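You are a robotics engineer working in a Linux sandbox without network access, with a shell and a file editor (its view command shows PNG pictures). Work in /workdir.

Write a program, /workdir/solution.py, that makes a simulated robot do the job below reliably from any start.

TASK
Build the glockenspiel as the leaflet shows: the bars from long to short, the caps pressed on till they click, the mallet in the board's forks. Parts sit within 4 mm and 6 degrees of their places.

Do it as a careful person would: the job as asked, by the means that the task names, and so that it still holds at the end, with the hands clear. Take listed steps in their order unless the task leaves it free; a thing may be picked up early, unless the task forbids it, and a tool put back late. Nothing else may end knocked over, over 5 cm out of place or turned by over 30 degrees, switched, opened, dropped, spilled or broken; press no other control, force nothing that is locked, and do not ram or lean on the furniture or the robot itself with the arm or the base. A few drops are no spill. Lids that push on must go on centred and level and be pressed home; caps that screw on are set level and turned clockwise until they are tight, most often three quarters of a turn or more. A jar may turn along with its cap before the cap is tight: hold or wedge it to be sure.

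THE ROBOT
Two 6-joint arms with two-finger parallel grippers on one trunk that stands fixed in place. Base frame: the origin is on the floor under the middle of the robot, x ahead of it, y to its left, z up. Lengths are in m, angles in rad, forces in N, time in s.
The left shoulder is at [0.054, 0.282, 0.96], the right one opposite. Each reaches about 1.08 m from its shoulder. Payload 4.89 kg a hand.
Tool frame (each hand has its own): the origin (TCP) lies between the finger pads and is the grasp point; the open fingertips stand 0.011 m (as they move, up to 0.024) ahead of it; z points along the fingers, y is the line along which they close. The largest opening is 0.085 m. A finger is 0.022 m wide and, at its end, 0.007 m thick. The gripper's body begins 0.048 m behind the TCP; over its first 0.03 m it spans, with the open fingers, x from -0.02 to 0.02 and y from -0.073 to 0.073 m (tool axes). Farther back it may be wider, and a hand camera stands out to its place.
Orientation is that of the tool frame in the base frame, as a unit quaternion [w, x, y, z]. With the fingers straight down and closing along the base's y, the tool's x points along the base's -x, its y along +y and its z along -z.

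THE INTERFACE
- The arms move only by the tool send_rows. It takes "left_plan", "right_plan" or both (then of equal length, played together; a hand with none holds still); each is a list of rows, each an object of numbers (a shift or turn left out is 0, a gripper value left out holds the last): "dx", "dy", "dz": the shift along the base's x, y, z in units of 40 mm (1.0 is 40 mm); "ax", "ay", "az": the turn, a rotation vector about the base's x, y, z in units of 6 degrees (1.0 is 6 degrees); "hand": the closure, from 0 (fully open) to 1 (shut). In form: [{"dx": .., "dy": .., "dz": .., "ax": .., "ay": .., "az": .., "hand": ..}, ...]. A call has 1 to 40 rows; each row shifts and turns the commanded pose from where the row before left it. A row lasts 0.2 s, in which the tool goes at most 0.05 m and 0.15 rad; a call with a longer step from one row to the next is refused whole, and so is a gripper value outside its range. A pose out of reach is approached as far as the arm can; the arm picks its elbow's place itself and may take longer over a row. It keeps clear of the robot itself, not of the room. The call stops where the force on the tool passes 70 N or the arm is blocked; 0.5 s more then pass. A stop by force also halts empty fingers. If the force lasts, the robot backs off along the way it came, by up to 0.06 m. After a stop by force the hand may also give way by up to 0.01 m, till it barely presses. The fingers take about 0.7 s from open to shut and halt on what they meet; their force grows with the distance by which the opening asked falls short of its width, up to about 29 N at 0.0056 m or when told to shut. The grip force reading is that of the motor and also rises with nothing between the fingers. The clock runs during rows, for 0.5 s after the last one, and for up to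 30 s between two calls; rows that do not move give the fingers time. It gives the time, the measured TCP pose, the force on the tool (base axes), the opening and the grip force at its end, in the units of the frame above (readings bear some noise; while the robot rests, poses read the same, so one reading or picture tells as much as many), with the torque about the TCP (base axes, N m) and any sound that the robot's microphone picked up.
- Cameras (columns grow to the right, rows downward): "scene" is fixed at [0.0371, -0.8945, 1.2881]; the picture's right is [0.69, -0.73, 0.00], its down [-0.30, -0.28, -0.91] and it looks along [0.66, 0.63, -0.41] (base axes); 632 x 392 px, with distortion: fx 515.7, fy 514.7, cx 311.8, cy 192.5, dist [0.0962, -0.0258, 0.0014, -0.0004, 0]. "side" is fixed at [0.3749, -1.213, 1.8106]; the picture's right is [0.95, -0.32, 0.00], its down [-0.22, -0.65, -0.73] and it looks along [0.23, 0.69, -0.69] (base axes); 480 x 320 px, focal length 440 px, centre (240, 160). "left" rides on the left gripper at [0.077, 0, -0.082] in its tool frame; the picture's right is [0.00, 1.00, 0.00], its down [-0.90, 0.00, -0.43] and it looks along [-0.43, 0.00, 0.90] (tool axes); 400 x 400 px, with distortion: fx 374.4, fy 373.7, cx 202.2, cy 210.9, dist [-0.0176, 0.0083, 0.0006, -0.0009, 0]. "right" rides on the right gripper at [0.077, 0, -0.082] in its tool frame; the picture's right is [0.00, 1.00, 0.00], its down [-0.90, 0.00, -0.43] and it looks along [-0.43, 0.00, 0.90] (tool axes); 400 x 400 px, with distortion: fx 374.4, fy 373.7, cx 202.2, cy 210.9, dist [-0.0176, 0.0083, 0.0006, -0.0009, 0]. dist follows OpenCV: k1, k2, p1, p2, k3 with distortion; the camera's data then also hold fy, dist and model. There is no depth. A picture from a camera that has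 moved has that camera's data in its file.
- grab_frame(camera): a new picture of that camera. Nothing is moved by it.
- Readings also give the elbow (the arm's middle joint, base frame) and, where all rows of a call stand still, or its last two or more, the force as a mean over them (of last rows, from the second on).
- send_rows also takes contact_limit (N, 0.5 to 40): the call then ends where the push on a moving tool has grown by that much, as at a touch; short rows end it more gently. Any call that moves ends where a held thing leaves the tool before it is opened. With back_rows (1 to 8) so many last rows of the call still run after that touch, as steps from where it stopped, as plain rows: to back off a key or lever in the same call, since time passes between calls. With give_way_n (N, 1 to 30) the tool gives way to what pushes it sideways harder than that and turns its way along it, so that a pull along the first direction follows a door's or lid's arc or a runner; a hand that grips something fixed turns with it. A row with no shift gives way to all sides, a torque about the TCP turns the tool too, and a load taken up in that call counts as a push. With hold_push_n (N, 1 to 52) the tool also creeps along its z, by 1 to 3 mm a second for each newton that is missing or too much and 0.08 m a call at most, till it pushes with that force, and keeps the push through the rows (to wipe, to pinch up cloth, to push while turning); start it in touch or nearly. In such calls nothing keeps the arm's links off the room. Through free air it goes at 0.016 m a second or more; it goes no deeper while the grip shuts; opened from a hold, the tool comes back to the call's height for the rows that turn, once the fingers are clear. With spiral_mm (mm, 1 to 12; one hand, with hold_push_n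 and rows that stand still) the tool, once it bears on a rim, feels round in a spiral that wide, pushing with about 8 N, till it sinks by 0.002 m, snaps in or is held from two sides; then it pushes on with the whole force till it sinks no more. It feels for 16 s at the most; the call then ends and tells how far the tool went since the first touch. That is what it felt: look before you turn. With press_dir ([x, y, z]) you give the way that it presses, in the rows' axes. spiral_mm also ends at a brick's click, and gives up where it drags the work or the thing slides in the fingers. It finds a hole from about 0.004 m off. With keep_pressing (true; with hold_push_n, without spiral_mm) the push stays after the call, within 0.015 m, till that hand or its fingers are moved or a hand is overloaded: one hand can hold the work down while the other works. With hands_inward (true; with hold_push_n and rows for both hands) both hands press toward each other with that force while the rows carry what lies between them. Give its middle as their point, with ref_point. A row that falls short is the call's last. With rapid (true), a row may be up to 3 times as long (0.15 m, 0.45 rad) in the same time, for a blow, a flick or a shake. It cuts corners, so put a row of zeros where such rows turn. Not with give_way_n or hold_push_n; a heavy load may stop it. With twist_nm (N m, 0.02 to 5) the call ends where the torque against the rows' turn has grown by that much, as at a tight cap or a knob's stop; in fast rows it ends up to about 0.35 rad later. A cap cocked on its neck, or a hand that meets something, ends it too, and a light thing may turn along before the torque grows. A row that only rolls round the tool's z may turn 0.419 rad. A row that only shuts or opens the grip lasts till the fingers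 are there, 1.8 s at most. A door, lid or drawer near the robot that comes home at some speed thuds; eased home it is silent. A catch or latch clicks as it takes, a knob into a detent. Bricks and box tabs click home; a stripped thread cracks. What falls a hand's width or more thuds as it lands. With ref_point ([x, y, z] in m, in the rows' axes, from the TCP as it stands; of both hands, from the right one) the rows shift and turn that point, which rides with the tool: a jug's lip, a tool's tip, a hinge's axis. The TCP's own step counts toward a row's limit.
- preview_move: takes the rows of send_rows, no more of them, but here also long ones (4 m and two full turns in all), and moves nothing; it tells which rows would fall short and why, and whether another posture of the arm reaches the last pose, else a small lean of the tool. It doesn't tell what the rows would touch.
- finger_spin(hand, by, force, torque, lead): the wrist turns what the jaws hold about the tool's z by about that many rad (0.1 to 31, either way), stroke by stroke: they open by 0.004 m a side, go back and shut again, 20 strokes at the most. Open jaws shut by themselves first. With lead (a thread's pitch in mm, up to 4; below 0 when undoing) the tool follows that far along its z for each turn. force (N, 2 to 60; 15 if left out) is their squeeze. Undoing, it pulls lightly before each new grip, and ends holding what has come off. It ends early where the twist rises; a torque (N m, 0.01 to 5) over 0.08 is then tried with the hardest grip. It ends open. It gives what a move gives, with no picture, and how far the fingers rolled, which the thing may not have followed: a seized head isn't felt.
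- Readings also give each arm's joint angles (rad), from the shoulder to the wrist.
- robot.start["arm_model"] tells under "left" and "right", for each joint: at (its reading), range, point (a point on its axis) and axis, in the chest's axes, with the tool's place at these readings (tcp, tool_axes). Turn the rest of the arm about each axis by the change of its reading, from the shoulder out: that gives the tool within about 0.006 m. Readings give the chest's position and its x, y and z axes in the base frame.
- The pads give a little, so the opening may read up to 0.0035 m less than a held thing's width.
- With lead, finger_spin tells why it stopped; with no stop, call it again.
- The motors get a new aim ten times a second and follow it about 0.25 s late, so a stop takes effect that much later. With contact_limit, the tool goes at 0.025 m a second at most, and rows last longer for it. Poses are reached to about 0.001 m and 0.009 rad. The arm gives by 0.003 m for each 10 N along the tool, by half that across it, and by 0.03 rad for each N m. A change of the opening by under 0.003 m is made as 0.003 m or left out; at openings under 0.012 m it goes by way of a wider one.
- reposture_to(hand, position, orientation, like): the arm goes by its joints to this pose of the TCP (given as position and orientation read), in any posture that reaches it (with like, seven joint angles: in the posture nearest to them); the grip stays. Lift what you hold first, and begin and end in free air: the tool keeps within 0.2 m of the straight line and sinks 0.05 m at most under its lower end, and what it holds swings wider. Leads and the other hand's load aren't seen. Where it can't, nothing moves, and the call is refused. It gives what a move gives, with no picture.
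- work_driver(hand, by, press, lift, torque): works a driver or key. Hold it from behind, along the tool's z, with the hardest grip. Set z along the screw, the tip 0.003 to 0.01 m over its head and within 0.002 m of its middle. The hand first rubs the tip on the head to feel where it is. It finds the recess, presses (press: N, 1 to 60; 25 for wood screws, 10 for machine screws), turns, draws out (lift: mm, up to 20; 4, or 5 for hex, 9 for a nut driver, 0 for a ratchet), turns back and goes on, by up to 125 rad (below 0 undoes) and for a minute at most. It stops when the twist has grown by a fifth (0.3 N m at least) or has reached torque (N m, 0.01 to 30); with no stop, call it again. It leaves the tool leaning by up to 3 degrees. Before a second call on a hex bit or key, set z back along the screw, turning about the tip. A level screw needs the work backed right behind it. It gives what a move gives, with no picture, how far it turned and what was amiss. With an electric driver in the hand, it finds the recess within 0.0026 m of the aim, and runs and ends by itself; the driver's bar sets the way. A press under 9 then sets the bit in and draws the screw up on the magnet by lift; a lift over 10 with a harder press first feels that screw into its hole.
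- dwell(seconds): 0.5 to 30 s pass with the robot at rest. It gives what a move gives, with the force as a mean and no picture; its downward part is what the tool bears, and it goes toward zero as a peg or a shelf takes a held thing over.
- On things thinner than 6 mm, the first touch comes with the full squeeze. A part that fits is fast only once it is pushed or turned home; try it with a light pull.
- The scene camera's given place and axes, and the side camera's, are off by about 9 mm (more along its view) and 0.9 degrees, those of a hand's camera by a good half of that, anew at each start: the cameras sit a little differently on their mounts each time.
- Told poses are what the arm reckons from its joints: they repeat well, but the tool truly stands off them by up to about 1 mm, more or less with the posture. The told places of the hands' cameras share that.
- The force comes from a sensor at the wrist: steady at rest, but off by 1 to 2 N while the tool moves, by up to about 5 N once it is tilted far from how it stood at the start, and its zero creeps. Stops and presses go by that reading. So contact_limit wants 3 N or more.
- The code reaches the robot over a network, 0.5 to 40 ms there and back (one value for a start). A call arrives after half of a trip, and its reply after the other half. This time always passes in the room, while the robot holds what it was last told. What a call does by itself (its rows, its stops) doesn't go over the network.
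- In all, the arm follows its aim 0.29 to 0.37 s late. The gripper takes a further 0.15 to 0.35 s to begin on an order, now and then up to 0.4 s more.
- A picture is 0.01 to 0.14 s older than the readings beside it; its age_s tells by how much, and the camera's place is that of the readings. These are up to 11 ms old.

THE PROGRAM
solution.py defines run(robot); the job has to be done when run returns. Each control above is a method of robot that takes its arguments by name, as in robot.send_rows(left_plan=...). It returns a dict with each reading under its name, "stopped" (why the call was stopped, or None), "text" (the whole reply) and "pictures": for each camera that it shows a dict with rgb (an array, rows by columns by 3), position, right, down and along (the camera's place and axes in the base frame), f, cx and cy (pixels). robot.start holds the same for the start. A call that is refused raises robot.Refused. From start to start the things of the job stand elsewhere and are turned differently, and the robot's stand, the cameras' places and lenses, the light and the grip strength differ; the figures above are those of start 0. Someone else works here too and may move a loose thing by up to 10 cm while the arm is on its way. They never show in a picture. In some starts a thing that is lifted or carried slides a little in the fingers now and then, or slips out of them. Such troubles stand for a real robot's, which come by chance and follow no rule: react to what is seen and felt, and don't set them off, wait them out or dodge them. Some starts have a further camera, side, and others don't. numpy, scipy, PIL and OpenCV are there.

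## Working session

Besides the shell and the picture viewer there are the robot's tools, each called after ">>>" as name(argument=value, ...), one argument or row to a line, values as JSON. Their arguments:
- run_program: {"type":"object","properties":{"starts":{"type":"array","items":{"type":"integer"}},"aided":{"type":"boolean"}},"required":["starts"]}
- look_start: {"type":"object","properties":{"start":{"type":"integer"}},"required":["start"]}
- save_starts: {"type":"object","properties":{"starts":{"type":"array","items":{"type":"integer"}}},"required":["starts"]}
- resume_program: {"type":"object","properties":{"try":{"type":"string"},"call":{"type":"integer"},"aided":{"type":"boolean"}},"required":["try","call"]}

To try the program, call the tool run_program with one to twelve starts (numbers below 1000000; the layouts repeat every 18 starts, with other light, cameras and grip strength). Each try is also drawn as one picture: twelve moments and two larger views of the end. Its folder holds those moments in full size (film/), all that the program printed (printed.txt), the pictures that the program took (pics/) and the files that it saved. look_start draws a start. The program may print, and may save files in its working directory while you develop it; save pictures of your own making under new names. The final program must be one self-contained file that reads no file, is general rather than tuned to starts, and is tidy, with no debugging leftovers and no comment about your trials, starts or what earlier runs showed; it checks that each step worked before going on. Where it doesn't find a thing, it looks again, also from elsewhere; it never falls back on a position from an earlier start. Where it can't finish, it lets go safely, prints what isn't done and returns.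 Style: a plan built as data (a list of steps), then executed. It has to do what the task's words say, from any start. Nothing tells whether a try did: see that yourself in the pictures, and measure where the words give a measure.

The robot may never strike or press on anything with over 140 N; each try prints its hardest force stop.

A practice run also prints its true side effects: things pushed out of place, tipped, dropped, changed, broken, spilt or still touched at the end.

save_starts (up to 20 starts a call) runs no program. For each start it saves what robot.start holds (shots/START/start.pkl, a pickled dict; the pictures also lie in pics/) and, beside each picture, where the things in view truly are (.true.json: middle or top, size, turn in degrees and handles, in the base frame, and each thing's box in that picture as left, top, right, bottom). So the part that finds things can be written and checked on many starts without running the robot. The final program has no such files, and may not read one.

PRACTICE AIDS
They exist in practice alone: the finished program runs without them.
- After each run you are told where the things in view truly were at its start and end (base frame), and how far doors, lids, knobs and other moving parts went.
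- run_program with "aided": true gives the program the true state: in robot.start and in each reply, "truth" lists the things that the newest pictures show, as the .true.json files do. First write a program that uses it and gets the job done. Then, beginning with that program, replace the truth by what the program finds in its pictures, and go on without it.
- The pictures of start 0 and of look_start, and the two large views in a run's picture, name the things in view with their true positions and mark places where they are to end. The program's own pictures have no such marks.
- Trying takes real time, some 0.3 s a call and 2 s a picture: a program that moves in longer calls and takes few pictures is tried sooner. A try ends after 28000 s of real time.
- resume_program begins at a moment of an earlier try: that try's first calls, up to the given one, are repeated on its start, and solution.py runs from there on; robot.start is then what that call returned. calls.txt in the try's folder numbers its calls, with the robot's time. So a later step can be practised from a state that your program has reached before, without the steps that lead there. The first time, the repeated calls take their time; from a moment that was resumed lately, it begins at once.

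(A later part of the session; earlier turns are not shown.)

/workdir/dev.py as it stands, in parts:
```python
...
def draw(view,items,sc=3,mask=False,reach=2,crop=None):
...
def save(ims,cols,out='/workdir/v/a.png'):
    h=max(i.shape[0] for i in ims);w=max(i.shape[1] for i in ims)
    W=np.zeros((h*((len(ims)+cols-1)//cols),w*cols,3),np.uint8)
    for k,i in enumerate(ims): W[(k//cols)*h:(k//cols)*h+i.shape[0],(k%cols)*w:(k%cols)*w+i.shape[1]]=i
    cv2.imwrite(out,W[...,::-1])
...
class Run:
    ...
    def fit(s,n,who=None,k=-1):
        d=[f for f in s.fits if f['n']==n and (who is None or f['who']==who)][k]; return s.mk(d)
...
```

```bash
cd /workdir && cat src/d_finding.py; cat d_drop4.py; cat d_log.py; cat edit.py; cat build.py
```

```text
# ---------------------------------------------------------------- finding parts

def top_view(views, cue, centre, reach, cell):
    """A level grid round `centre`, and the cue on it as the views show it; near views count most."""
    ticks = np.arange(-reach, reach, cell)
    grid = centre + np.stack([*np.meshgrid(ticks, ticks), np.zeros((len(ticks),) * 2)], -1)
    total, weight = np.zeros((2, *grid.shape[:2]), np.float32)
    for view in views:
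        pixels = view.project(grid)
        share = sample(view.free, pixels) / np.sum((grid - view.eye) ** 2, axis=-1) ** 3
        total += share * sample(view.cue(cue), pixels)
        weight += share
    return grid, total / np.maximum(weight, 1e-3)


def stencil(patch, yaw, cell):
    """Weights that take the mean over a rim round a patch from the mean over the patch."""
    rim = max(6 * MM, patch.width / 12)
    count = int(np.hypot(patch.length / 2 + rim, patch.width / 2 + rim) / cell) + 2
    x, y = np.meshgrid(*[np.arange(-count, count + 1) * cell] * 2)
    along, across = x * np.cos(yaw) + y * np.sin(yaw), y * np.cos(yaw) - x * np.sin(yaw)
    if patch.length == patch.width:
        beyond = np.hypot(x, y) - patch.width / 2
    else:
        beyond = np.maximum(np.abs(along) - patch.length / 2, np.abs(across) - patch.width / 2)
    inner, outer = ramp(-beyond, -cell / 2, cell / 2), (beyond > rim / 3) * (beyond < rim * 4 / 3)
    return np.float32(inner / inner.sum() - outer / outer.sum())


def spot(patch, views, centre, reach, most=3, least=None):
    """The poses round `centre`, at its height, at which the patch shows best in the views."""
    cell = np.clip(reach / 230, 1.5 * MM, 3 * MM) if patch.width < 0.1 else 4 * MM
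    grid, image = top_view(views, patch.colour, centre + patch.height * UP, reach, cell)
    best, best_yaw = np.full(image.shape, -1, np.float32), np.zeros(image.shape)
    for yaw in np.arange(0, np.pi, 4 * DEG) if patch.length > patch.width else [0.0]:
        score = cv2.filter2D(image, -1, stencil(patch, yaw, cell), borderType=cv2.BORDER_CONSTANT)
        best_yaw[score > best] = yaw
        best = np.maximum(best, score)
    poses = []
    while len(poses) < most and best.max() > (least or patch.least):
        peak = np.unravel_index(best.argmax(), best.shape)
        poses.append(level(grid[peak] - patch.height * UP, best_yaw[peak]))
        best[apart(grid, grid[peak]) < max(patch.width, patch.length / 4)] = -1
    return poses


def match(outline, frame, views, barred):
    """Score (0 to 1) and pose for that level shift of a cap's outline which lays it best on edges of any kind.

    The views may disagree by a millimetre or two. The `barred` shifts lead to other caps.
    """
    ticks = np.arange(-14, 14.1, 0.5) * MM
    shifts = np.stack([*np.meshgrid(ticks, ticks), np.zeros((len(ticks),) * 2)], -1)
    total, count = np.zeros(shifts.shape[:2], np.float32), 0
    for view in views:
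        score = np.zeros_like(total)
        eye = apply(inverse(frame), view.eye)
        for points, directions, _, _ in (edge for shape in outline for edge in shape.edges(eye)):
            if len(points):
                places = apply(frame, points)
                pixels = view.project(places + shifts.reshape(-1, 1, 3))
                along = unit(view.project(apply(frame, points + 1e-4 * directions)) - view.project(places))
                by_x, by_y = (sample(image, pixels) for image in view.gradient)
                across, lengthwise = (np.linalg.norm(by_x * x[:, None] + by_y * y[:, None], axis=2)
                                      for x, y in ((along[:, 1], -along[:, 0]), along.T))
                score += ramp(across - 1.5 * lengthwise, 0, 0.08).sum(1).reshape(score.shape)
                count += len(points)
        total += cv2.blur(cv2.dilate(score, cv2.getStructuringElement(cv2.MORPH_ELLIPSE, (9, 9))), (3, 3))
    for shift in barred:
        total[apart(shifts, shift) < CAPS_APART] = 0
    return total.max() / max(count, 45), shifted(frame, shifts[total >= 0.99 * total.max()].mean(0))


def showing(views, place, most=3):
    """The nearest of the views that have this place in their picture, or nearly; all from one camera."""
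    def off_middle(view):
        return np.abs(view.project(place) - view.middle)

    views = [view for view in views if np.all(off_middle(view) < 1.1 * view.middle)]
    views.sort(key=lambda view: np.linalg.norm(view.eye - place) + off_middle(view).max() / 3000)
    return [view for view in views if view.camera is views[0].camera][:most]


def aim_stick(fit, swing, tilt=0.0, bias=0.0):
    """Swing and tilt a mallet's fit about its ball, by up to so much, to where the stick's two flanks show best.

    The whole swing costs the share `bias` of its score. A ball with no stick to be seen loses its support.
    """
    turns = [(0, pitch, yaw) for yaw in np.arange(-swing, swing, DEG / 4)
             for pitch in np.arange(-tilt, tilt + 1e-6, DEG / 2)]
    ball, ahead = apply(fit.pose, BALL), Rotation.from_rotvec(turns).apply((1, 0, 0))[:, None] @ fit.pose[:3, :3].T
    axis = ball - np.arange(14, 192, 3)[:, None] * MM * ahead
    score = np.zeros(len(turns))
    for view in fit.views:
        aside = unit(np.cross(ahead, view.eye - ball))
        step = max(0.5 * MM, np.linalg.norm(view.eye - ball) / view.focal[0])
        image = np.log(cv2.GaussianBlur(view.rgb, (0, 0), 0.6) + 0.03)
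        contrast = 1.0
        for side in (-1, 1):
            inner, outer = (sample(image, view.project(axis + side * (STICK_RADIUS + out) * aside))
                            for out in (-step, step))
            contrast *= np.sqrt(np.minimum(np.linalg.norm(cv2.blur(outer - inner, (7, 1)), axis=2), 0.4))
        wood_or_glare = np.maximum(view.cue("wood"), ramp(view.rgb.min(2), 0.8, 0.9))
        score += np.mean(sample(wood_or_glare * view.free, view.project(axis)) * contrast, axis=1) / len(fit.views)
    best = np.argmax(score * (1 - bias * np.linalg.norm(turns, axis=1) / swing))
    fit.pose = fit.pose @ pose(BALL, turns[best]) @ pose(-BALL)
    fit.found *= ramp(score[best], 0.02, 0.08)


def shows_letter(bar_pose, view):
    """Tells whether a bar has its white letter up, or else so much glare that none could be seen."""
    grid = mm(*[[(x, y, BAR_TOP) for x in np.arange(-9, 9.1, 0.5)] for y in np.arange(-7, 7.1, 0.5)])
    white = sample(view.rgb.min(2), view.project(apply(bar_pose, grid)))
    strokes = cv2.morphologyEx(np.log(white + 0.05), cv2.MORPH_TOPHAT, np.ones((9, 9)))
    return np.percentile(strokes, 92) > 0.16 or np.median(white) > 0.7


def tint(cap_pose, views):
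    """How much colour the views show where a cap's middle would be; a cap has next to none."""
    ring = apply(cap_pose, CAP_MIDDLE) + arc(0, 3 * MM, "dark")[0]
    return np.median([sample(view.hsv[1], view.project(ring)[None]) for view in views])


def hole_end(cap_pose, views):
    """A cap's pose with its hole at the right end, going by the end that the views show better."""
    def facings(frame):
        return [max(1e-9, -unit(apply(inverse(frame), view.eye))[2] - 0.25) for view in views]

    def darkness(radius):
        ring = apply(shown, arc(0, radius, "dark")[0])
        shades = [sample(view.cue("dark"), view.project(ring)[None]).mean() for view in views]
        return np.average(shades, weights=facings(shown))

    other, shown = sorted((cap_pose, tipped(cap_pose, np.pi)), key=lambda frame: sum(facings(frame)))
    return shown if darkness(MM) - darkness(3.8 * MM) > 0.3 else other


def forks_ahead(board, views):
    """The board's pose, turned half round if its forks are on the other side."""
    def roughness(frame):
        places = apply(frame, mm(*[[(x + dx, FORK_Y + dy, BOARD_TOP) for dx, dy in product(range(-11, 12), repeat=2)]
                                   for x in (-FORK_X, FORK_X)]))
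        values = []
        for view in views:
            pixels = view.project(places)
            clear = sample(view.free, pixels).min(1) > 0.5
            values += list(sample(view.cue("dark"), pixels).std(1)[clear])
        return np.median(values) if values else 0.0

    return max((turned(board, turn) for turn in HALF_TURNS), key=roughness)


def standing_points(first, second):
    """Places of the marks that two views have in common."""
    sift = cv2.SIFT_create(contrastThreshold=0.02)
    images = [cv2.resize(view.picture["rgb"], None, fx=2, fy=2, interpolation=cv2.INTER_CUBIC)
              for view in (first, second)]
    marks = [sift.detectAndCompute(image, None) for image in images]
    if min(len(points) for points, _ in marks) < 10:
        return np.zeros((0, 3))
    pairs = [(a.queryIdx, a.trainIdx) for a, b in cv2.BFMatcher().knnMatch(marks[0][1], marks[1][1], k=2)
             if a.distance < 0.75 * b.distance]
    rays = [view.rays(np.array([points[pair[k]].pt for pair in pairs]).reshape(-1, 2) / 2 - 0.25)
            for k, (view, (points, _)) in enumerate(zip((first, second), marks))]
    across, base = np.cross(*rays), second.eye - first.eye
    depth = np.sum(np.cross(base, rays[1]) * across, axis=1) / np.sum(across ** 2, axis=1)
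    sound = (np.abs(unit(across) @ base) < 3 * MM) & (depth > 0.2) & (depth < 1.0)
    return (first.eye + depth[:, None] * rays[0])[sound]


def leaflet_room(points, table):
    """The room of the sheet on which most of these points lie, down to the table."""
    points = points[points[:, 2] > table + 30 * MM]
    if len(points) < 20:
        return []
    triples = points[np.random.default_rng(0).integers(len(points), size=(200, 3))]
    normals = unit(np.cross(triples[:, 1] - triples[:, 0], triples[:, 2] - triples[:, 0]))
    near = np.abs(np.einsum("tpk,tk->tp", points - triples[:, :1], normals)) < 5 * MM
    sheet = points[near[(near.sum(1) * normals.any(1)).argmax()]]
    normal = np.linalg.svd(sheet - sheet.mean(0), full_matrices=False)[2][2]
    normal *= -np.sign(normal @ (sheet.mean(0) * (1, 1, 0)))
    across = unit(np.cross(UP, normal))
    frame = pose(sheet.mean(0))
    frame[:3, :3] = np.c_[across, np.cross(normal, across), normal]
    low, high = (np.percentile(apply(inverse(frame), sheet), share, axis=0) for share in (0.5, 99.5))
    foot = (table - frame[2, 3]) / frame[2, 1]
    margin = 20 * MM
    return [(frame, np.array([(low[0] - margin, high[0] + margin), (foot - 0.05, high[1] + margin), (-0.1, 2 * MM)]))]
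# parts are let go on purpose, while moving, somewhere on their way
_DONE={}; _RNG=[]; _ODDS=dict(rail=0.9,bar=0.4,cap=0.3,mallet=0.9)
_al=Builder.align
def _align(s):
    g=s.grasp; b=s.bench; arm=g.arm
    if not _RNG: _RNG.append(np.random.default_rng(int(abs(b.board.pose[0,3]*1e7))))
    rng=_RNG[0]; n=_DONE.get(g.part.name,0); _DONE[g.part.name]=n+1
    if n or rng.random()>_ODDS[g.part.kind]: return _al(s)
    start=b.aloft(arm.tool,g.load); arm.move(start,pace=0.5)
    goal=b.aloft(s.seat(50*MM)@inverse(g.held),g.load); rows=rows_between(arm.tool,goal,CARRYING_PACE)
    k=int(np.clip(round(len(rows)*rng.uniform(-0.1,0.9)),0,len(rows)-1))
    rows=[dict(r) for r in rows[:k+4]]; rows[k]['hand']=1-(g.width+0.005)/FULL_OPENING
    arm.send(rows); _l('DROP #%d'%_N[0],g.part.name,_f(g.pose))
    arm.grip(0.0); raise Trouble('(let go)')
Builder.align=_align
# ---- dev recorder
import zlib as _zl, pickle as _pk, time as _tm, traceback as _tb, sys as _sys
_LOG=open('log.txt','w'); _REC=[]; _N=[0]; _VIEWS=[]; _WATCH=set(); _SEEN={}
def _l(*a): print(*a,file=_LOG,flush=True)
def _f(T): return '(%.1f %.1f %.1f|y%.1f t%.1f)'%(*(T[:3,3]*1000),np.degrees(yaw_of(T)),np.degrees(tilt_of(T)))
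def _d(d): return '(%.2f %.2f %.2f|%.2f %.2f %.2f)'%(*(d[:3]*1000),*np.degrees(d[3:]))
def _who():
    f=_sys._getframe(2)
    while f.f_code.co_name in('send','move','grip'): f=f.f_back
    return f.f_code.co_name
class _Rec:
    def __init__(s,r): s._r=r; s.start=r.start; s.Refused=r.Refused
    def __getattr__(s,n):
        def call(**k):
            r=getattr(s._r,n)(**k); _N[0]+=1
            for c,p in (r.get('pictures') or {}).items(): p['call']=_N[0]
            q=dict(r); q['pictures']={c:{a:b for a,b in p.items() if a!='rgb'} for c,p in (r.get('pictures') or {}).items()}
            _REC.append((n,k,q))
            for t in (r.get('truth') or []):
                if any(w in t['name'].replace('felted ','') for w in _WATCH) and _SEEN.get(t['name'])!=(t['centre'],t['tilt']) and (t['name']!='pin cap' or t['tilt']>5):
                    _SEEN[t['name']]=(t['centre'],t['tilt']); _l('   truth #%d'%_N[0],t['name'],t['centre'],'yaw',t['yaw'],'tilt',t['tilt'])
            if n!='grab_frame' and n!='preview_move':
                h='left' if 'left_plan' in k or k.get('hand')=='left' else 'right'; rows=k.get(h+'_plan',[])
                o={a:b for a,b in k.items() if 'plan' not in a}
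                ex={a:b for a,b in r.items() if not a.startswith(("left_","right_","chest")) and "joints allow" not in a and "stopped" not in a and a not in('text','pictures','stopped','time_s','truth')}
                _l('   #%d %s %s n%d'%(_N[0],_who(),h[0],len(rows)),o or '','t%.0f'%r['time_s'],np.round(np.array(r[h+'_position'])*1000,1),'F',r[h+'_contact_force'],'w%.1f'%(r[h+'_width']*1000),(r['stopped'] or '').split('): ')[-1][:30],str(ex or '')[:200],('TEXT '+r['text'][:60]+' .. '+r['text'][-150:]).replace(chr(10),'|') if 'hold_push_n' in k and 'VERB' in globals() else '')
            return r
        return call
def _ser(o): return [(type(x).__name__,{k:(_ser(v) if k=='outline' else _pack(v) if k=='hiders' else v) for k,v in x.__dict__.items()}) for x in o]
def _pack(h): return (np.float32([a for a,b in h]),np.float32([b for a,b in h]))
_solve=solve
def solve(fits,*a,**k):
    _solve(fits,*a,**k); fr=_sys._getframe(1)
    while fr.f_code.co_name in('measure','measure_loose','fit_among_others','<listcomp>','<genexpr>'): fr=fr.f_back
    who=fr.f_code.co_name; p=fr.f_locals.get('part') or fr.f_locals.get('cap'); f=fits[0]; name=getattr(p,'name','')
    if who not in('candidates','examine') or f.support>0.55: _VIEWS.append(dict(who='track' if who=='measure_built' else who,n=_N[0],name=name,outline=_ser(f.outline),guess=f.guess,pose=f.pose,slack=f.slack,sup=f.support,count=f.count,kids=[(_ser(g.outline),g.pose) for g in fits[1:]],views=[(v.picture.get('call'),v.camera.offset,v.camera.gains,_zl.compress(np.packbits(v.free>0.5).tobytes())) for v in f.views]))
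    calls=[v.picture.get('call') for v in f.views]
    if who=='measure_built':
        _l('  track',len(fits),calls,_f(f.pose),'d',_d(f.off),'sup %.2f'%(sum(g.found for g in fits)/max(1,sum(g.visible for g in fits))))
        for q,g in fr.f_locals['fits'].items():
            if q in fr.f_locals['doubted']: _l('  seated',q.name,calls,_d(g.off),'sup %.2f n%d'%(g.support,g.count))
    elif who not in('candidates','examine') or f.support>0.55: _l('  fit',who,name,calls,_f(f.pose),'d',_d(f.off),'sup %.2f n%d'%(f.support,f.count))
    if len(a)>1: _l('  camera',_d(difference(np.eye(4),a[1].offset)),a[1].gains)
    return fits
_pg=plan_grasp
def plan_grasp(part,*a,**k):
    t=_tm.process_time(); g=_pg(part,*a,**k)
    if g is None: _l('plan',part.name,'NONE',_f(part.pose))
    else:
        T=inverse(g.held); _l('plan',part.name,_f(part.pose),g.arm.side,'lean %.0f cant %.0f'%(np.degrees(np.arcsin(-T[2,0])),np.degrees(np.arcsin(T[2,1]))),'x %.0f open %.0f turns %.0f %.0f'%(T[0,3]*1000,g.opening*1000,np.degrees(g.pick_turn),np.degrees(g.seat_turn)),'%.1fs'%(_tm.process_time()-t))
    return g
_ti=Trouble.__init__
def _tinit(s,*a): _l('TROUBLE #%d'%_N[0],*a); _ti(s,*a)
Trouble.__init__=_tinit
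_STATES={}; _co=carry_out
def carry_out(step,builder):
    b=builder.bench
    _STATES[step.words]=dict(n=_N[0],parts=[(p.pose,p.fitted,False,p.rack_pose,p.handled) for p in [b.board]+b.parts],arms=[(a.camera.offset,a.camera.gains,a.table,a.base,a.mount) for a in b.arms],leaflet=b.leaflet,stands=list(b.stands),busy=b.arms.index(b.busy) if b.busy else None)
    _l('STEP',step.words,'after #%d'%_N[0]); return _co(step,builder)
_run=run
def run(robot):
    t=_tm.time()
    w=_Rec(robot)
    try: _run(w)
    except BaseException: _l(_tb.format_exc()); print(_tb.format_exc()[-400:])
    finally:
        st=dict(w.start)
        _pk.dump((st,_REC),open('rec.pkl','wb')); _pk.dump(_VIEWS,open('fits.pkl','wb')); _pk.dump(_STATES,open('states.pkl','wb')); _l('real %.0f cpu %.0f'%(_tm.time()-t,_tm.process_time()))

_pt=plan_turning
def plan_turning(part,*a,**k):
    t=_tm.process_time(); g=_pt(part,*a,**k)
    if g is None: _l('turning NONE',part.name,_f(part.pose),len(a[0]),'%.1fs'%(_tm.process_time()-t)); return None
    T=part.pose@inverse(g.held)
    _l('turning',part.name,_f(part.pose),np.round(part.pose[:3,2],2),g.arm.side,'pick',_f(T),'drop',_f(g.path[0]),_f(g.path[-1]),'->',_f(g.path[0]@g.held),'%.1fs'%(_tm.process_time()-t)); return g
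_sl=shows_letter
def shows_letter(*a):
    r=_sl(*a); _l('letter #%d'%_N[0],r); return r
_he=hole_end
def hole_end(p,v):
    q=_he(p,v); _l('hole_end',_f(q),np.round(q[:3,2],2)); return q

_ex=Bench.examine; _ma=match; _SC=[]
def match(*a):
    r=_ma(*a); _SC.append(r[0]); return r
def _examine(b,cap):
    _SC.clear(); p=cap.pose; r=_ex(b,cap); _l('examined #%d'%_N[0],_f(p),'%.2f'%max(_SC+[0]),r); return r
Bench.examine=_examine
_wo=way_out
def way_out(m,r):
    s=_wo(m,r); _l('way_out',np.round(m*1000),np.round(s*1000)); return s
def _p(f): return '/workdir/src/'+f+('' if f.endswith('.py') else '.py')
def sub(f,a,b,n=1):
    s=open(_p(f)).read(); assert a in s,(f,a); open(_p(f),'w').write(s.replace(a,b,n))
def cut(f,a,b,new):
    s=open(_p(f)).read(); i=s.index(a); j=s.index(b,i) if b else len(s); open(_p(f),'w').write(s[:i]+new+s[j:])
import glob,sys
s=''.join(open(f).read() for f in sorted(glob.glob('/workdir/src/*.py')))
for f in sys.argv[1:]: s+='\n\n'+open(f).read()
open('/workdir/solution.py','w').write(s)
```

```bash
cd /workdir && python3 build.py d_log.py && cat dev.py && ls runs 2>/dev/null | tail -12; ls; 
```

```text
import zlib,glob,pickle,json,os,sys
import numpy as np,cv2
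exec(compile(''.join(open(f).read() for f in sorted(glob.glob('/workdir/src/*.py'))),'joined','exec'))
MOUNT=np.eye(4); MOUNT[:3,:3]=Rotation.from_matrix(np.array([[0,1,0],[-0.903,0,-0.43],[-0.43,0,0.903]]).T).as_matrix(); MOUNT[:3,3]=[0.077,0,-0.082]
def mkview(d,cam,w=0.085): return View(d,cam).behind([(told_pose(d)@inverse(MOUNT),b) for b in finger_boxes(w)])
def draw(view,items,sc=3,mask=False,reach=2,crop=None):
    im=cv2.resize(np.ascontiguousarray(view.picture['rgb']),None,fx=sc,fy=sc,interpolation=cv2.INTER_CUBIC)
    f=lambda p:tuple(int(round(x)) for x in np.clip((p+0.5)*sc-0.5,-5000,5000))
    fr=view.free
    if mask:
        cs,_=cv2.findContours(cv2.resize((fr<0.5).astype(np.uint8),None,fx=sc,fy=sc,interpolation=cv2.INTER_NEAREST),cv2.RETR_LIST,cv2.CHAIN_APPROX_SIMPLE); cv2.drawContours(im,cs,-1,(0,255,255),1)
    for ol,fp in items:
        eye=apply(inverse(fp),view.eye)
        for s in ol:
            for P,T,N,c in s.edges(eye):
                for a,b in zip(view.project(apply(fp,P-T*0.0005)),view.project(apply(fp,P+T*0.0005))): cv2.line(im,f(a),f(b),(0,255,0),1)
        if reach:
            for p in sight(view,ol,fp,reach).pixels: cv2.circle(im,f(p),1,(255,0,255),-1)
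    if crop is not None:
        x0,y0,x1,y1=[int(c*sc) for c in crop]; im=im[y0:y1,x0:x1]
    return im
def save(ims,cols,out='/workdir/v/a.png'):
    h=max(i.shape[0] for i in ims);w=max(i.shape[1] for i in ims)
    W=np.zeros((h*((len(ims)+cols-1)//cols),w*cols,3),np.uint8)
    for k,i in enumerate(ims): W[(k//cols)*h:(k//cols)*h+i.shape[0],(k%cols)*w:(k%cols)*w+i.shape[1]]=i
    cv2.imwrite(out,W[...,::-1])
def fmt(T): return '(%.1f %.1f %.1f | yaw %.2f tilt %.2f)'%(*(T[:3,3]*1000),np.degrees(yaw_of(T)),np.degrees(tilt_of(T)))
def fd(d): return '(%.2f %.2f %.2f | %.2f %.2f %.2f)'%(*(d[:3]*1000),*np.degrees(d[3:]))

def deser(o): return [globals()[n](**{k:(deser(v) if k=='outline' else list(zip(*v)) if k=='hiders' else v) for k,v in d.items()}) for n,d in o]
class Run:
    def __init__(s,name):
        s.dir=sorted(glob.glob('/workdir/runs/%s*'%name))[0]; s.start,s.rec=pickle.load(open(s.dir+'/rec.pkl','rb'))
        s.fits=pickle.load(open(s.dir+'/fits.pkl','rb')) if os.path.exists(s.dir+'/fits.pkl') else []
        ps=sorted([f for f in glob.glob(s.dir+'/pics/*.png') if not os.path.basename(f).startswith('000_')],key=lambda f:int(os.path.basename(f).split('_')[0]))
        gs=[i+1 for i,c in enumerate(s.rec) if c[2]['pictures']]; s.png=dict(zip(gs,ps[-len(gs):]))
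    def reply(s,n):
        r=dict(s.rec[n-1][2]); r['pictures']={c:dict(p,rgb=cv2.imread(s.png[n])[...,::-1].copy()) for c,p in r['pictures'].items()}; return r
    def pic(s,n): return list(s.reply(n)['pictures'].values())[0]
    def fit(s,n,who=None,k=-1):
        d=[f for f in s.fits if f['n']==n and (who is None or f['who']==who)][k]; return s.mk(d)
    def mk(s,d,ol=True):
        vs=[]
        for c,off,g,fr in d['views']:
            v=View(s.pic(c),Camera(off,g)); v.free=np.unpackbits(np.frombuffer(zlib.decompress(fr),np.uint8))[:v.free.size].reshape(v.free.shape).astype(np.float32); vs.append(v)
        f=Fit(deser(d['outline']) if ol else None,d['guess'],d['slack'],vs,None,d['pose'],d['count'],d['count'],d['count']/max(d['sup'],1e-3))
        f.kids=[(deser(o),p) for o,p in d.get('kids',[])]; return f
class Fake:
    Refused=KeyError
    def __init__(s,run): s.run=run; s.n=0; s.start=run.start
    def __getattr__(s,name):
        def call(**k):
            s.n+=1
            if s.n>len(s.run.rec) or s.run.rec[s.n-1][0]!=name: raise StopIteration('replay diverged at %d'%s.n)
            return s.run.reply(s.n)
        return call
@dataclass
class Disc:
    centre: tuple
    radius: float
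    cue: str = "dark"
    def edges(self, eye): yield arc(np.array(self.centre), self.radius, self.cue)
042_start165
042_start166
042_start167
042_start168
043_start200
043_start201
043_start202
043_start203
043_start204
043_start205
043_start206
043_start207
alltruth.py
build.py
cam0_left.pkl
cam0_right.pkl
colstat.py
d_after.py
d_drop.py
d_drop2.py
d_drop3.py
d_drop4.py
d_flip.py
d_leaf.py
d_log.py
d_near.py
d_peek.py
d_push.py
d_resume.py
d_settle.py
d_survey.py
d_truth.py
d_wipe.py
dev.py
dig.py
edit.py
exset.py
lib0.py
lib1.py
log.txt
margins.py
mkresume.py
model_shots.pkl
mont.py
ov.py
p_right.pkl
pfit.py
pics
reach.py
replay.py
retrack.py
runs
shots
solution.py
src
src_bak_ctx5
src_bak_ctx6
src_bak_ctx7
start0
t1.py
t10.py
t11.py
t2.py
t20.py
t21.py
t22.py
t23.py
t24.py
t3.py
t30.py
t31.py
t32.py
t33.py
t34.py
t35.py
t4.py
t40.py
t41.py
t42.py
t43.py
t44.py
t45.py
t46.py
t47.py
t48.py
t49.py
t5.py
t50.py
t51.py
t52.py
t53.py
t54.py
t55.py
t56.py
t57.py
t58.py
t6.py
t60.py
t61.py
t62.py
t63.py
t64.py
t65.py
t66.py
t7.py
t70.py
t71.py
t72.py
t73.py
t74.py
t75.py
t76.py
t8.py
t9.py
texam.py
theld.py
tmal.py
tmal2.py
tplan.py
trail.py
treg.py
tstat.py
tstick.py
tstock.py
tturn.py
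v
```

```bash
cd /workdir && cat src/c_vision.py
```

```text
# ---------------------------------------------------------------- pictures

# Hue (degrees), its half range, and the saturations over which a pixel comes to count as that colour.
COLOURS = {
    "red": (-2, 13, 0.25, 0.45), "orange": (22, 9, 0.45, 0.62), "yellow": (54, 13, 0.12, 0.28),
    "green": (130, 28, 0.18, 0.32), "teal": (180, 18, 0.2, 0.38), "blue": (222, 16, 0.28, 0.45),
    "purple": (273, 18, 0.18, 0.32), "pink": (318, 29, 0.07, 0.17), "wood": (36, 19, 0.12, 0.27),
}


def ramp(values, low, high):
    return np.clip((values - low) / (high - low), 0, 1)


def grey_balance(pictures):
    """Channel gains that make the greyish parts of these pictures grey."""
    pixels = np.vstack([picture["rgb"][::3, ::3].reshape(-1, 3) for picture in pictures]).astype(np.float32)
    pixels = pixels[(pixels.min(1) > 50) & (pixels.max(1) < 245)]
    gains = np.ones(3, np.float32)
    for limit in (0.25, 0.15, 0.1):
        scaled = pixels * gains
        grey = pixels[np.ptp(scaled, axis=1) < limit * scaled.max(1)]
        if len(grey):
            middle = np.median(grey / grey.mean(1, keepdims=True), axis=0)
            gains = 1 / middle
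    return gains


@dataclass
class Camera:
    """What is learnt about a camera: its true pose relative to the told one, and its colour cast."""
    offset: np.ndarray = field(default_factory=pose)
    gains: np.ndarray = field(default_factory=lambda: np.ones(3, np.float32))


class View:
    """A picture. `free` masks the pixels that nothing close to the lens hides."""

    def __init__(self, picture, camera):
        self.picture, self.camera = picture, camera
        self.told = told_pose(picture)
        self.focal = np.array([picture["f"], picture.get("fy", picture["f"])])
        self.middle = np.array([picture["cx"], picture["cy"]])
        self.dist = picture.get("dist", np.zeros(5))
        self.free = np.ones(picture["rgb"].shape[:2], np.float32)
        self.cues = {}

    @property
    def pose(self):
        return self.told @ self.camera.offset

    @property
    def eye(self):
        return self.pose[:3, 3]

    def project(self, points):
        """Pixels of points in the base frame; far outside the picture for those not ahead of the lens."""
        local = apply(inverse(self.pose), points)
        flat = np.clip(local[..., :2] / np.maximum(local[..., 2:], 1e-4), -1.2, 1.2)
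        x, y = flat[..., 0], flat[..., 1]
        k1, k2, p1, p2, k3 = self.dist
        r2 = x * x + y * y
        radial = 1 + r2 * (k1 + r2 * (k2 + r2 * k3))
        bent = np.stack([x * radial + 2 * p1 * x * y + p2 * (r2 + 2 * x * x),
                         y * radial + p1 * (r2 + 2 * y * y) + 2 * p2 * x * y], -1)
        return bent * self.focal + self.middle

    def rays(self, pixels):
        """Directions in the base frame along which these pixels look."""
        flat = (pixels - self.middle) / self.focal
        flat /= 1 + self.dist[0] * np.sum(flat ** 2, axis=1, keepdims=True)
        return unit(np.c_[flat, np.ones(len(flat))]) @ self.pose[:3, :3].T

    def behind(self, room):
        """This view, less the pixels that these boxes hide."""
        rows, columns = self.free.shape
        pixels = np.stack(np.meshgrid(np.arange(0.5, columns, 2), np.arange(0.5, rows, 2)), -1)
        mask = hidden(self.eye + self.rays(pixels.reshape(-1, 2)), self.eye, room).reshape(pixels.shape[:2])
        view = copy(self)
        view.free = self.free * (1 - cv2.resize(cv2.dilate(np.uint8(mask), np.ones((3, 3))), (columns, rows)))
        return view

    @cached_property
    def rgb(self):
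        return np.float32(self.picture["rgb"]) / 255 * self.camera.gains

    @cached_property
    def linear(self):
        """The picture in linear light, in which blurred edges keep their places."""
        return self.rgb ** 2.2

    @cached_property
    def hsv(self):
        levelled = np.minimum(self.rgb, self.camera.gains.min())  # what is overexposed has no colour cast
        return cv2.split(cv2.cvtColor(cv2.GaussianBlur(levelled, (0, 0), 0.7), cv2.COLOR_RGB2HSV))

    @cached_property
    def gradient(self):
        """How fast the logarithm of each colour changes, along the rows and the columns."""
        image = np.log(cv2.GaussianBlur(self.rgb, (0, 0), 0.9) + 0.05)
        return [cv2.Sobel(image, -1, *order) / 8 for order in ((1, 0), (0, 1))]

    def cue(self, name):
        """An image that is higher inside an edge of this kind than outside it."""
        if name not in self.cues:
            hue, saturation, value = self.hsv
            if name in COLOURS:
                middle, half, low, high = COLOURS[name]
                off = np.abs((hue - middle + 180) % 360 - 180)
                image = ramp(half - off, -4, 4) * ramp(saturation, low, high) * ramp(value, 0.04, 0.1)
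            elif name.startswith("not "):
                image = 1 - self.cue(name[4:])
            elif name.startswith("thin "):
                red, green, _ = cv2.split(np.log(cv2.GaussianBlur(self.rgb, (0, 0), 0.7) + 0.05))
                tinge = red - green if name == "thin red" else green - red
                ridge = cv2.morphologyEx(tinge, cv2.MORPH_TOPHAT, np.ones((7, 7)))
                image = np.maximum(self.cue(name[5:]), ramp(ridge, 0.03, 0.13))
            elif name == "warm":  # wood is lighter than the table, so what is overexposed counts too
                red, _, blue = cv2.split(cv2.GaussianBlur(self.rgb, (0, 0), 0.7) + 0.02)
                glare = ramp(cv2.dilate(red, np.ones((3, 3))) / self.camera.gains[0], 0.87, 0.97)
                image = np.maximum(2.5 * np.log(red / blue), 1.8 * glare - 1)
            elif name == "sheen":
                image = ramp(self.linear.min(2) / np.clip(np.median(self.linear), 0.02, 0.33), 0.4, 0.8)
            elif name == "black":
                shade = value / (cv2.medianBlur(np.uint8(np.clip(value, 0, 1) * 255), 61) / 255 + 0.01)
                image = ramp(-shade, -0.8, -0.3) * ramp(-saturation * shade, -0.27, -0.17)
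            else:
                image = -1.5 * np.log(value + 0.04)
            self.cues[name] = image.astype(np.float32)
        return self.cues[name]


def told_pose(picture):
    matrix = pose(picture["position"])
    matrix[:3, :3] = Rotation.from_matrix(np.array([picture[k] for k in ("right", "down", "along")]).T).as_matrix()
    return matrix


def sample(image, pixels):
    """The image's values at a two-dimensional array of pixels; 0 outside it."""
    return cv2.remap(image, pixels.astype(np.float32), None, cv2.INTER_LINEAR)


# ---------------------------------------------------------------- fitting outlines to pictures

def find_edges(view, pixels, normals, cue, reach):
    """How far out along each normal the edge lies (pixels), whether one is there, and whether it could be seen."""
    steps = np.arange(-reach - 2, reach + 2.01, 0.5)
    track = pixels[:, None] + steps[None, :, None] * normals[:, None]
    sideways = normals[:, None, ::-1] * (1, -1)

    def profile(image):
        return sum(sample(image, track + k * sideways) for k in (-1, 0, 1)) / 3

    colour, inside, clear = profile(view.linear), profile(view.cue(cue)), sample(view.free, track) > 0.99
    change = np.linalg.norm(colour[:, 2:] - colour[:, :-2], axis=2)
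    strength = change[:, 3:-3]
    contrast, drop = 3.5 * strength / (colour.mean(2)[:, 4:-4] + 0.02), inside[:, 1:-7] - inside[:, 7:-1]
    if cue == "any":
        drop = contrast
    elif cue in COLOURS and reach <= 5:  # the edge stays where a sheen washes the colour out or the ground shares it
        own = np.maximum(inside, profile(view.cue("sheen")))[:, 1:-7]
        drop = np.maximum(drop, own * np.minimum(contrast, 0.6))
    steps = steps[4:-4]
    usable = clear[:, :-8] & clear[:, 8:]
    score = usable * np.clip(drop, 0, 1) * strength ** 0.3 * np.exp(-0.5 * (steps / reach) ** 2)
    rows, best = np.arange(len(pixels)), score.argmax(1)
    around = np.arange(-2, 3)
    weights = change[rows[:, None], best[:, None] + 3 + around] ** 3 + 1e-9
    offset = steps[best] + 0.5 * weights @ around / weights.sum(1)
    visible = usable[:, len(steps) // 2]
    return offset, visible & (drop[rows, best] > 0.25) & (score[rows, best] > 0), visible


@dataclass
class Sighting:
    """The edges of one outline that were found in one view."""
    points: np.ndarray
    normals: np.ndarray
    pixels: np.ndarray
    weights: np.ndarray
    visible: float

    def misses(self, view, frame):
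        return np.sum((self.pixels - view.project(apply(frame, self.points))) * self.normals, axis=1)

    def hits(self, view, frame):
        """The weights of the edges that lie on the outline, within about a pixel or half a millimetre."""
        half_mm = 0.5 * MM * view.focal[0] / np.linalg.norm(apply(frame, self.points) - view.eye, axis=1)
        return self.weights[np.abs(self.misses(view, frame)) < np.maximum(1.2, half_mm)]

    def slopes(self, view, frame):
        """How the outline moves across its edges with small moves of the part and of the camera."""
        places = apply(frame, self.points)
        at = view.project(places)
        slope = np.stack([np.sum((view.project(places + 1e-5 * axis) - at) * self.normals, axis=1)
                          for axis in np.eye(3)], axis=1) / 1e-5
        by_part, by_camera = slope @ frame[:3, :3], -slope @ view.pose[:3, :3]
        return (np.c_[by_part, np.cross(self.points, by_part)],
                np.c_[by_camera, np.cross(apply(inverse(view.pose), places), by_camera)])


def sight(view, outline, frame, reach):
    """Seek the outline's edges within `reach` pixels; those with no cue of their own only from close by."""
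    eye = apply(inverse(frame), view.eye)
    by_cue = {}
    for shape in outline:
        for *edge, cue in shape.edges(eye):
            if len(edge[0]) and (cue != "any" or reach <= 5):
                by_cue.setdefault(cue, []).append(edge)
    found, visible_weight = [(np.zeros((0, 3)), np.zeros((0, 2)), np.zeros((0, 2)), np.zeros(0))], 0
    for cue, edges in by_cue.items():
        points, directions, outwards = (np.vstack(column) for column in zip(*edges))
        pixels = view.project(apply(frame, points))
        along = view.project(apply(frame, points + 1e-4 * directions)) - pixels
        outward = view.project(apply(frame, points + 1e-4 * outwards)) - pixels
        normals = unit(along)[:, ::-1] * (1, -1)
        normals *= np.sign(np.sum(normals * outward, axis=1))[:, None]
        offset, there, visible = find_edges(view, pixels, normals, cue, reach)
        weights = np.minimum(1, np.linalg.norm(along, axis=1) * EDGE_STEP / 1e-4 / 5)
        found.append([column[there] for column in (points, normals, pixels + offset[:, None] * normals, weights)])
        visible_weight += weights[visible].sum()
    return Sighting(*(np.concatenate(column) for column in zip(*found)), visible_weight)


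def slack(shift, turn):
    """How far a pose may be off along and about its own axes (one standard deviation; mm and degrees)."""
    return np.r_[mm(*shift), np.multiply(turn, DEG)]


def difference(guess, actual):
    between = inverse(guess) @ actual
    return np.r_[between[:3, 3], turn_of(between)]


@dataclass(eq=False)
class Fit:
    """An outline whose pose is to be measured in some views. With a parent, the guess is in the parent's frame."""
    outline: list
    guess: np.ndarray
    slack: np.ndarray
    views: list
    parent: "Fit" = None
    pose: np.ndarray = None
    count: int = 0
    found: float = 0.0
    visible: float = 0.0

    @property
    def expected(self):
        return self.parent.pose @ self.guess if self.parent else self.guess

    @property
    def off(self):
        return difference(self.expected, self.pose)

    @property
    def support(self):
        """The share of the visible outline along which an edge was found."""
        return self.found / max(1e-9, self.visible)

    def good(self, support=0.72, count=15):
        return self.support >= support and self.count >= count


def in_frame(frame):
    """The matrix that tells a small shift and turn in the axes of this frame."""
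    back = inverse(frame)
    return np.block([[back[:3, :3], np.cross(back[:3, 3], back[:3, :3].T).T], [np.zeros((3, 3)), back[:3, :3]]])


CAMERA_SLACK = slack((5, 5, 5), (0.6, 0.6, 0.6))


def solve(fits, reaches=(8, 5, 3, 2), camera=None):
    """Fit the poses, and with them the camera's offset if a camera is given, by robust least squares."""
    size = 6 * len(fits) + 6
    columns = dict(zip([*fits, None], np.arange(size).reshape(-1, 6)))

    def add(misses, weights, slopes):
        chosen, slope = np.concatenate([columns[fit] for fit in slopes]), np.hstack(list(slopes.values()))
        normal[np.ix_(chosen, chosen)] += slope.T @ (slope * weights[:, None])
        pull[chosen] += slope.T @ (weights * misses)

    for fit in fits:
        fit.pose = fit.expected if fit.pose is None else fit.pose
        fit.count = fit.found = fit.visible = 0
    for reach in reaches:
        seen = [(fit, view, sight(view, fit.outline, fit.pose, reach)) for fit in fits for view in fit.views]
        for scale in (reach, reach / 2, reach / 3):
            normal, pull = np.zeros((size, size)), np.zeros(size)
            if camera:
                add(-difference(np.eye(4), camera.offset), CAMERA_SLACK ** -2, {None: np.eye(6)})
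            else:
                add(np.zeros(6), np.full(6, 1e18), {None: np.eye(6)})
            for fit in fits:
                by_parent = {fit.parent: -in_frame(fit.guess)} if fit.parent else {}
                add(-fit.off, fit.slack ** -2, {fit: np.eye(6), **by_parent})
            for fit, view, sighting in seen:
                if len(sighting.points):
                    misses = sighting.misses(view, fit.pose)
                    add(misses, sighting.weights / (1 + (misses / scale) ** 2) ** 2,
                        dict(zip((fit, None), sighting.slopes(view, fit.pose))))
            steps = np.linalg.solve(normal, pull).reshape(-1, 2, 3)
            for fit, step in zip(fits, steps):
                fit.pose = fit.pose @ pose(*step)
            if camera:
                camera.offset = camera.offset @ pose(*steps[-1])
    for fit, view, sighting in seen:
        hits = sighting.hits(view, fit.pose)
        fit.count += len(hits)
        fit.found += hits.sum()
        fit.visible += sighting.visible
    return fits


def measure(outline, guess, spread, views, reaches=(8, 5, 3, 2)):
    return solve([Fit(outline, guess, spread, views)], reaches)[0]
```

```bash
cd /workdir && for r in 201 205 202; do echo "== $r"; awk '/STEP fit the mallet/{p=1} p' runs/043_start$r/log.txt | grep -E "TROUBLE|DROP|plan|confirm|grab|truth" | cut -c1-170 | head -24; done
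```

```text
== 201
plan mallet (640.6 -63.7 740.2|y-91.9 t0.0) right lean 5 cant -0 x 33 open 23 turns 0 0 0.3s
  fit confirm mallet [717] (640.8 -62.7 740.1|y-91.7 t0.0) d (-0.97 0.16 -0.04|0.00 0.01 0.14) sup 1.00 n35
   #718 grab r n1  t1203 [639.8 -95.5 789. ] F [0.6, -0.1, -0.5] w22.8   
   #719 grab r n1 {'contact_limit': 5.0} t1205 [639.6 -96.  758.7] F [0.9, -0.2, -0.3] w22.8   
   #720 grab r n1  t1206 [639.6 -95.9 758.6] F [1.0, 0.0, -0.3] w6.8   
   #721 grab r n2  t1207 [639.6 -96.5 771.5] F [0.5, 0.4, -1.1] w6.8   
DROP #724 mallet (691.3 -33.2 791.8|y-93.1 t0.8)
TROUBLE #725 (let go)
plan mallet (676.8 -56.6 732.5|y-93.2 t0.0) right lean 5 cant -0 x 33 open 23 turns 0 0 0.3s
  fit confirm mallet [753] (677.0 -55.7 729.7|y-93.1 t0.0) d (-0.84 0.15 0.02|-0.00 -0.00 0.13) sup 1.00 n35
   #754 grab r n1  t1256 [675.2 -89.  778.9] F [1.0, -0.3, -0.4] w22.8   
   #755 grab r n1 {'contact_limit': 5.0} t1258 [674.8 -88.7 750.4] F [0.4, 0.1, 0.5] w23.2 the force on the tool changed   
TROUBLE #755 the fingers met something on their way to the mallet
plan mallet (676.7 -56.3 732.3|y-93.3 t0.0) right lean 5 cant -0 x 33 open 23 turns 0 0 0.3s
  fit confirm mallet [784] (677.0 -55.8 729.7|y-93.0 t0.0) d (-0.48 0.26 0.03|0.00 -0.01 0.23) sup 1.00 n35
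   #785 grab r n1  t1303 [675.4 -88.4 778.7] F [0.7, 0.1, -0.5] w23.2   
   #786 grab r n1 {'contact_limit': 5.0} t1305 [675.2 -89.2 750.1] F [-0.1, -0.2, 3.4] w23.6   
   #787 grab r n1  t1307 [675.3 -89.1 749.1] F [0.4, 0.3, 2.1] w6.8   
   #788 grab r n1  t1308 [674.8 -89.1 759.3] F [0.9, 0.3, -1.4] w6.8   
== 205
plan mallet (592.9 25.2 741.2|y-94.2 t0.0) right lean 5 cant -0 x 33 open 23 turns 0 0 0.2s
  fit confirm mallet [739] (592.8 25.1 741.4|y-94.3 t0.0) d (0.09 -0.07 -0.03|-0.00 0.00 -0.06) sup 1.00 n35
   #740 grab r n1  t1233 [590.6  -8.  790.4] F [0.2, -1.8, 0.8] w22.8   
   #741 grab r n1 {'contact_limit': 5.0} t1235 [590.3  -7.9 759.7] F [0.5, -1.3, 1.2] w22.8   
   #742 grab r n1  t1236 [590.3  -8.  759.7] F [0.4, -1.1, 1.3] w6.8   
   #743 grab r n2  t1237 [589.9  -8.2 772.9] F [0.3, -1.9, 0.3] w6.8   
DROP #746 mallet (655.1 7.9 795.3|y-92.3 t0.3)
TROUBLE #747 (let go)
plan mallet (628.5 18.0 733.1|y-92.9 t0.0) right lean 5 cant -0 x 21 open 23 turns 0 0 0.3s
  fit confirm mallet [782] (628.5 18.1 731.0|y-93.0 t0.0) d (-0.09 -0.07 0.01|-0.00 -0.00 -0.07) sup 1.00 n35
   #783 grab r n1  t1294 [627.5  -2.5 780.2] F [0.1, -1.6, 0.1] w23.1   
   #784 grab r n1 {'contact_limit': 5.0} t1296 [627.3  -3.2 751.1] F [0.0, -2.0, 1.5] w23.1 the force on the tool changed   
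TROUBLE #784 the fingers met something on their way to the mallet
plan mallet (628.5 18.0 732.9|y-92.8 t0.0) right lean 5 cant -0 x 21 open 23 turns 0 0 0.3s
  fit confirm mallet [820] (628.4 18.3 731.0|y-92.9 t0.0) d (-0.23 -0.06 0.03|0.00 -0.00 -0.05) sup 1.00 n35
   #821 grab r n1  t1350 [627.4  -3.  780.2] F [-0.1, -1.6, 1.0] w23.1   
   #822 grab r n1 {'contact_limit': 5.0} t1352 [627.5  -3.  749.5] F [-0.2, -1.1, 1.3] w23.1   
   #823 grab r n1  t1353 [627.4  -2.9 749.5] F [-0.3, -1.4, 1.0] w6.8   
   #824 grab r n2  t1354 [627.4  -2.9 762. ] F [-0.1, -1.3, 0.6] w6.8   
== 202
plan mallet (679.2 -20.9 740.9|y-73.5 t0.0) right lean -5 cant 17 x 19 open 23 turns 0 0 1.9s
  fit confirm mallet [794] (678.6 -20.7 740.9|y-74.0 t0.0) d (-0.35 -0.50 -0.01|-0.00 0.00 -0.45) sup 1.00 n35
   #795 grab r n1  t1349 [689.  -37.7 788.6] F [-0.1, -0.1, -1.2] w23.2   
   #796 grab r n1 {'contact_limit': 5.0} t1351 [688.2 -37.3 758.5] F [0.2, 0.3, -0.6] w23.2   
   #797 grab r n1  t1352 [688.1 -37.3 758.4] F [0.3, 0.2, -0.6] w6.7   
   #798 grab r n1  t1353 [689.2 -38.2 769.5] F [0.4, 0.0, -1.5] w6.7   
DROP #801 mallet (740.5 -40.5 792.3|y-30.3 t0.6)
TROUBLE #802 (let go)
plan mallet (705.8 -49.2 764.9|y-25.4 t0.0) right lean 15 cant -12 x 16 open 23 turns 0 0 1.8s
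  fit confirm mallet [830] (704.8 -48.3 766.3|y-25.1 t0.0) d (-1.25 0.39 -0.04|0.00 0.01 0.35) sup 0.79 n21
  fit confirm mallet [830] (705.6 -48.8 765.9|y-25.1 t0.0) d (0.96 -0.14 -0.49|-0.00 0.00 -0.00) sup 0.78 n21
   #831 grab r n1  t1411 [721.9 -51.1 816.2] F [0.1, 0.3, -0.4] w23.2   
   #832 grab r n1 {'contact_limit': 5.0} t1413 [721.1 -52.  784.6] F [0.2, 1.5, 0.6] w23.2   
   #833 grab r n1  t1414 [721.1 -52.  784.6] F [0.4, 1.2, 0.8] w0.0   
TROUBLE #835 the fingers didn't shut on the mallet
plan mallet (705.9 -48.8 764.9|y-25.6 t0.0) right lean 15 cant -12 x 16 open 23 turns 0 0 1.9s
  fit confirm mallet [863] (704.9 -47.8 766.3|y-25.2 t0.0) d (-1.31 0.46 -0.05|0.00 0.01 0.42) sup 0.82 n22
  fit confirm mallet [863] (706.3 -48.7 765.6|y-25.2 t0.0) d (1.58 -0.23 -0.78|-0.00 0.00 -0.00) sup 0.82 n22
   #864 grab r n1  t1465 [721.2 -51.9 815.9] F [-0.3, 1.0, 0.0] w22.7   
   #865 grab r n1 {'contact_limit': 5.0} t1466 [722.  -51.4 785.5] F [-0.5, 0.3, 1.0] w22.7   
   #866 grab r n1  t1468 [722.  -51.4 785.5] F [-0.6, 0.1, 1.0] w0.0   
TROUBLE #868 the fingers didn't shut on the mallet
plan mallet (705.8 -48.7 764.9|y-25.6 t0.0) right lean 15 cant -12 x 16 open 23 turns 0 0 1.9s
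  fit confirm mallet [896] (705.1 -48.0 766.3|y-25.3 t0.0) d (-0.95 0.37 -0.05|0.00 0.01 0.33) sup 0.77 n22
```

```bash
cd /workdir && cat > t80.py <<'E'
from dev import *
ims=[]
for rn,n in (('043_start201',753),('043_start205',782),('043_start202',830)):
    r=Run(rn); f=r.fit(n,'confirm',0); v=f.views[0]
    ims.append(draw(v,[(f.outline,f.pose)],sc=2,reach=0))
save(ims,3)
E
python3 t80.py
```

```text
(no output)
```

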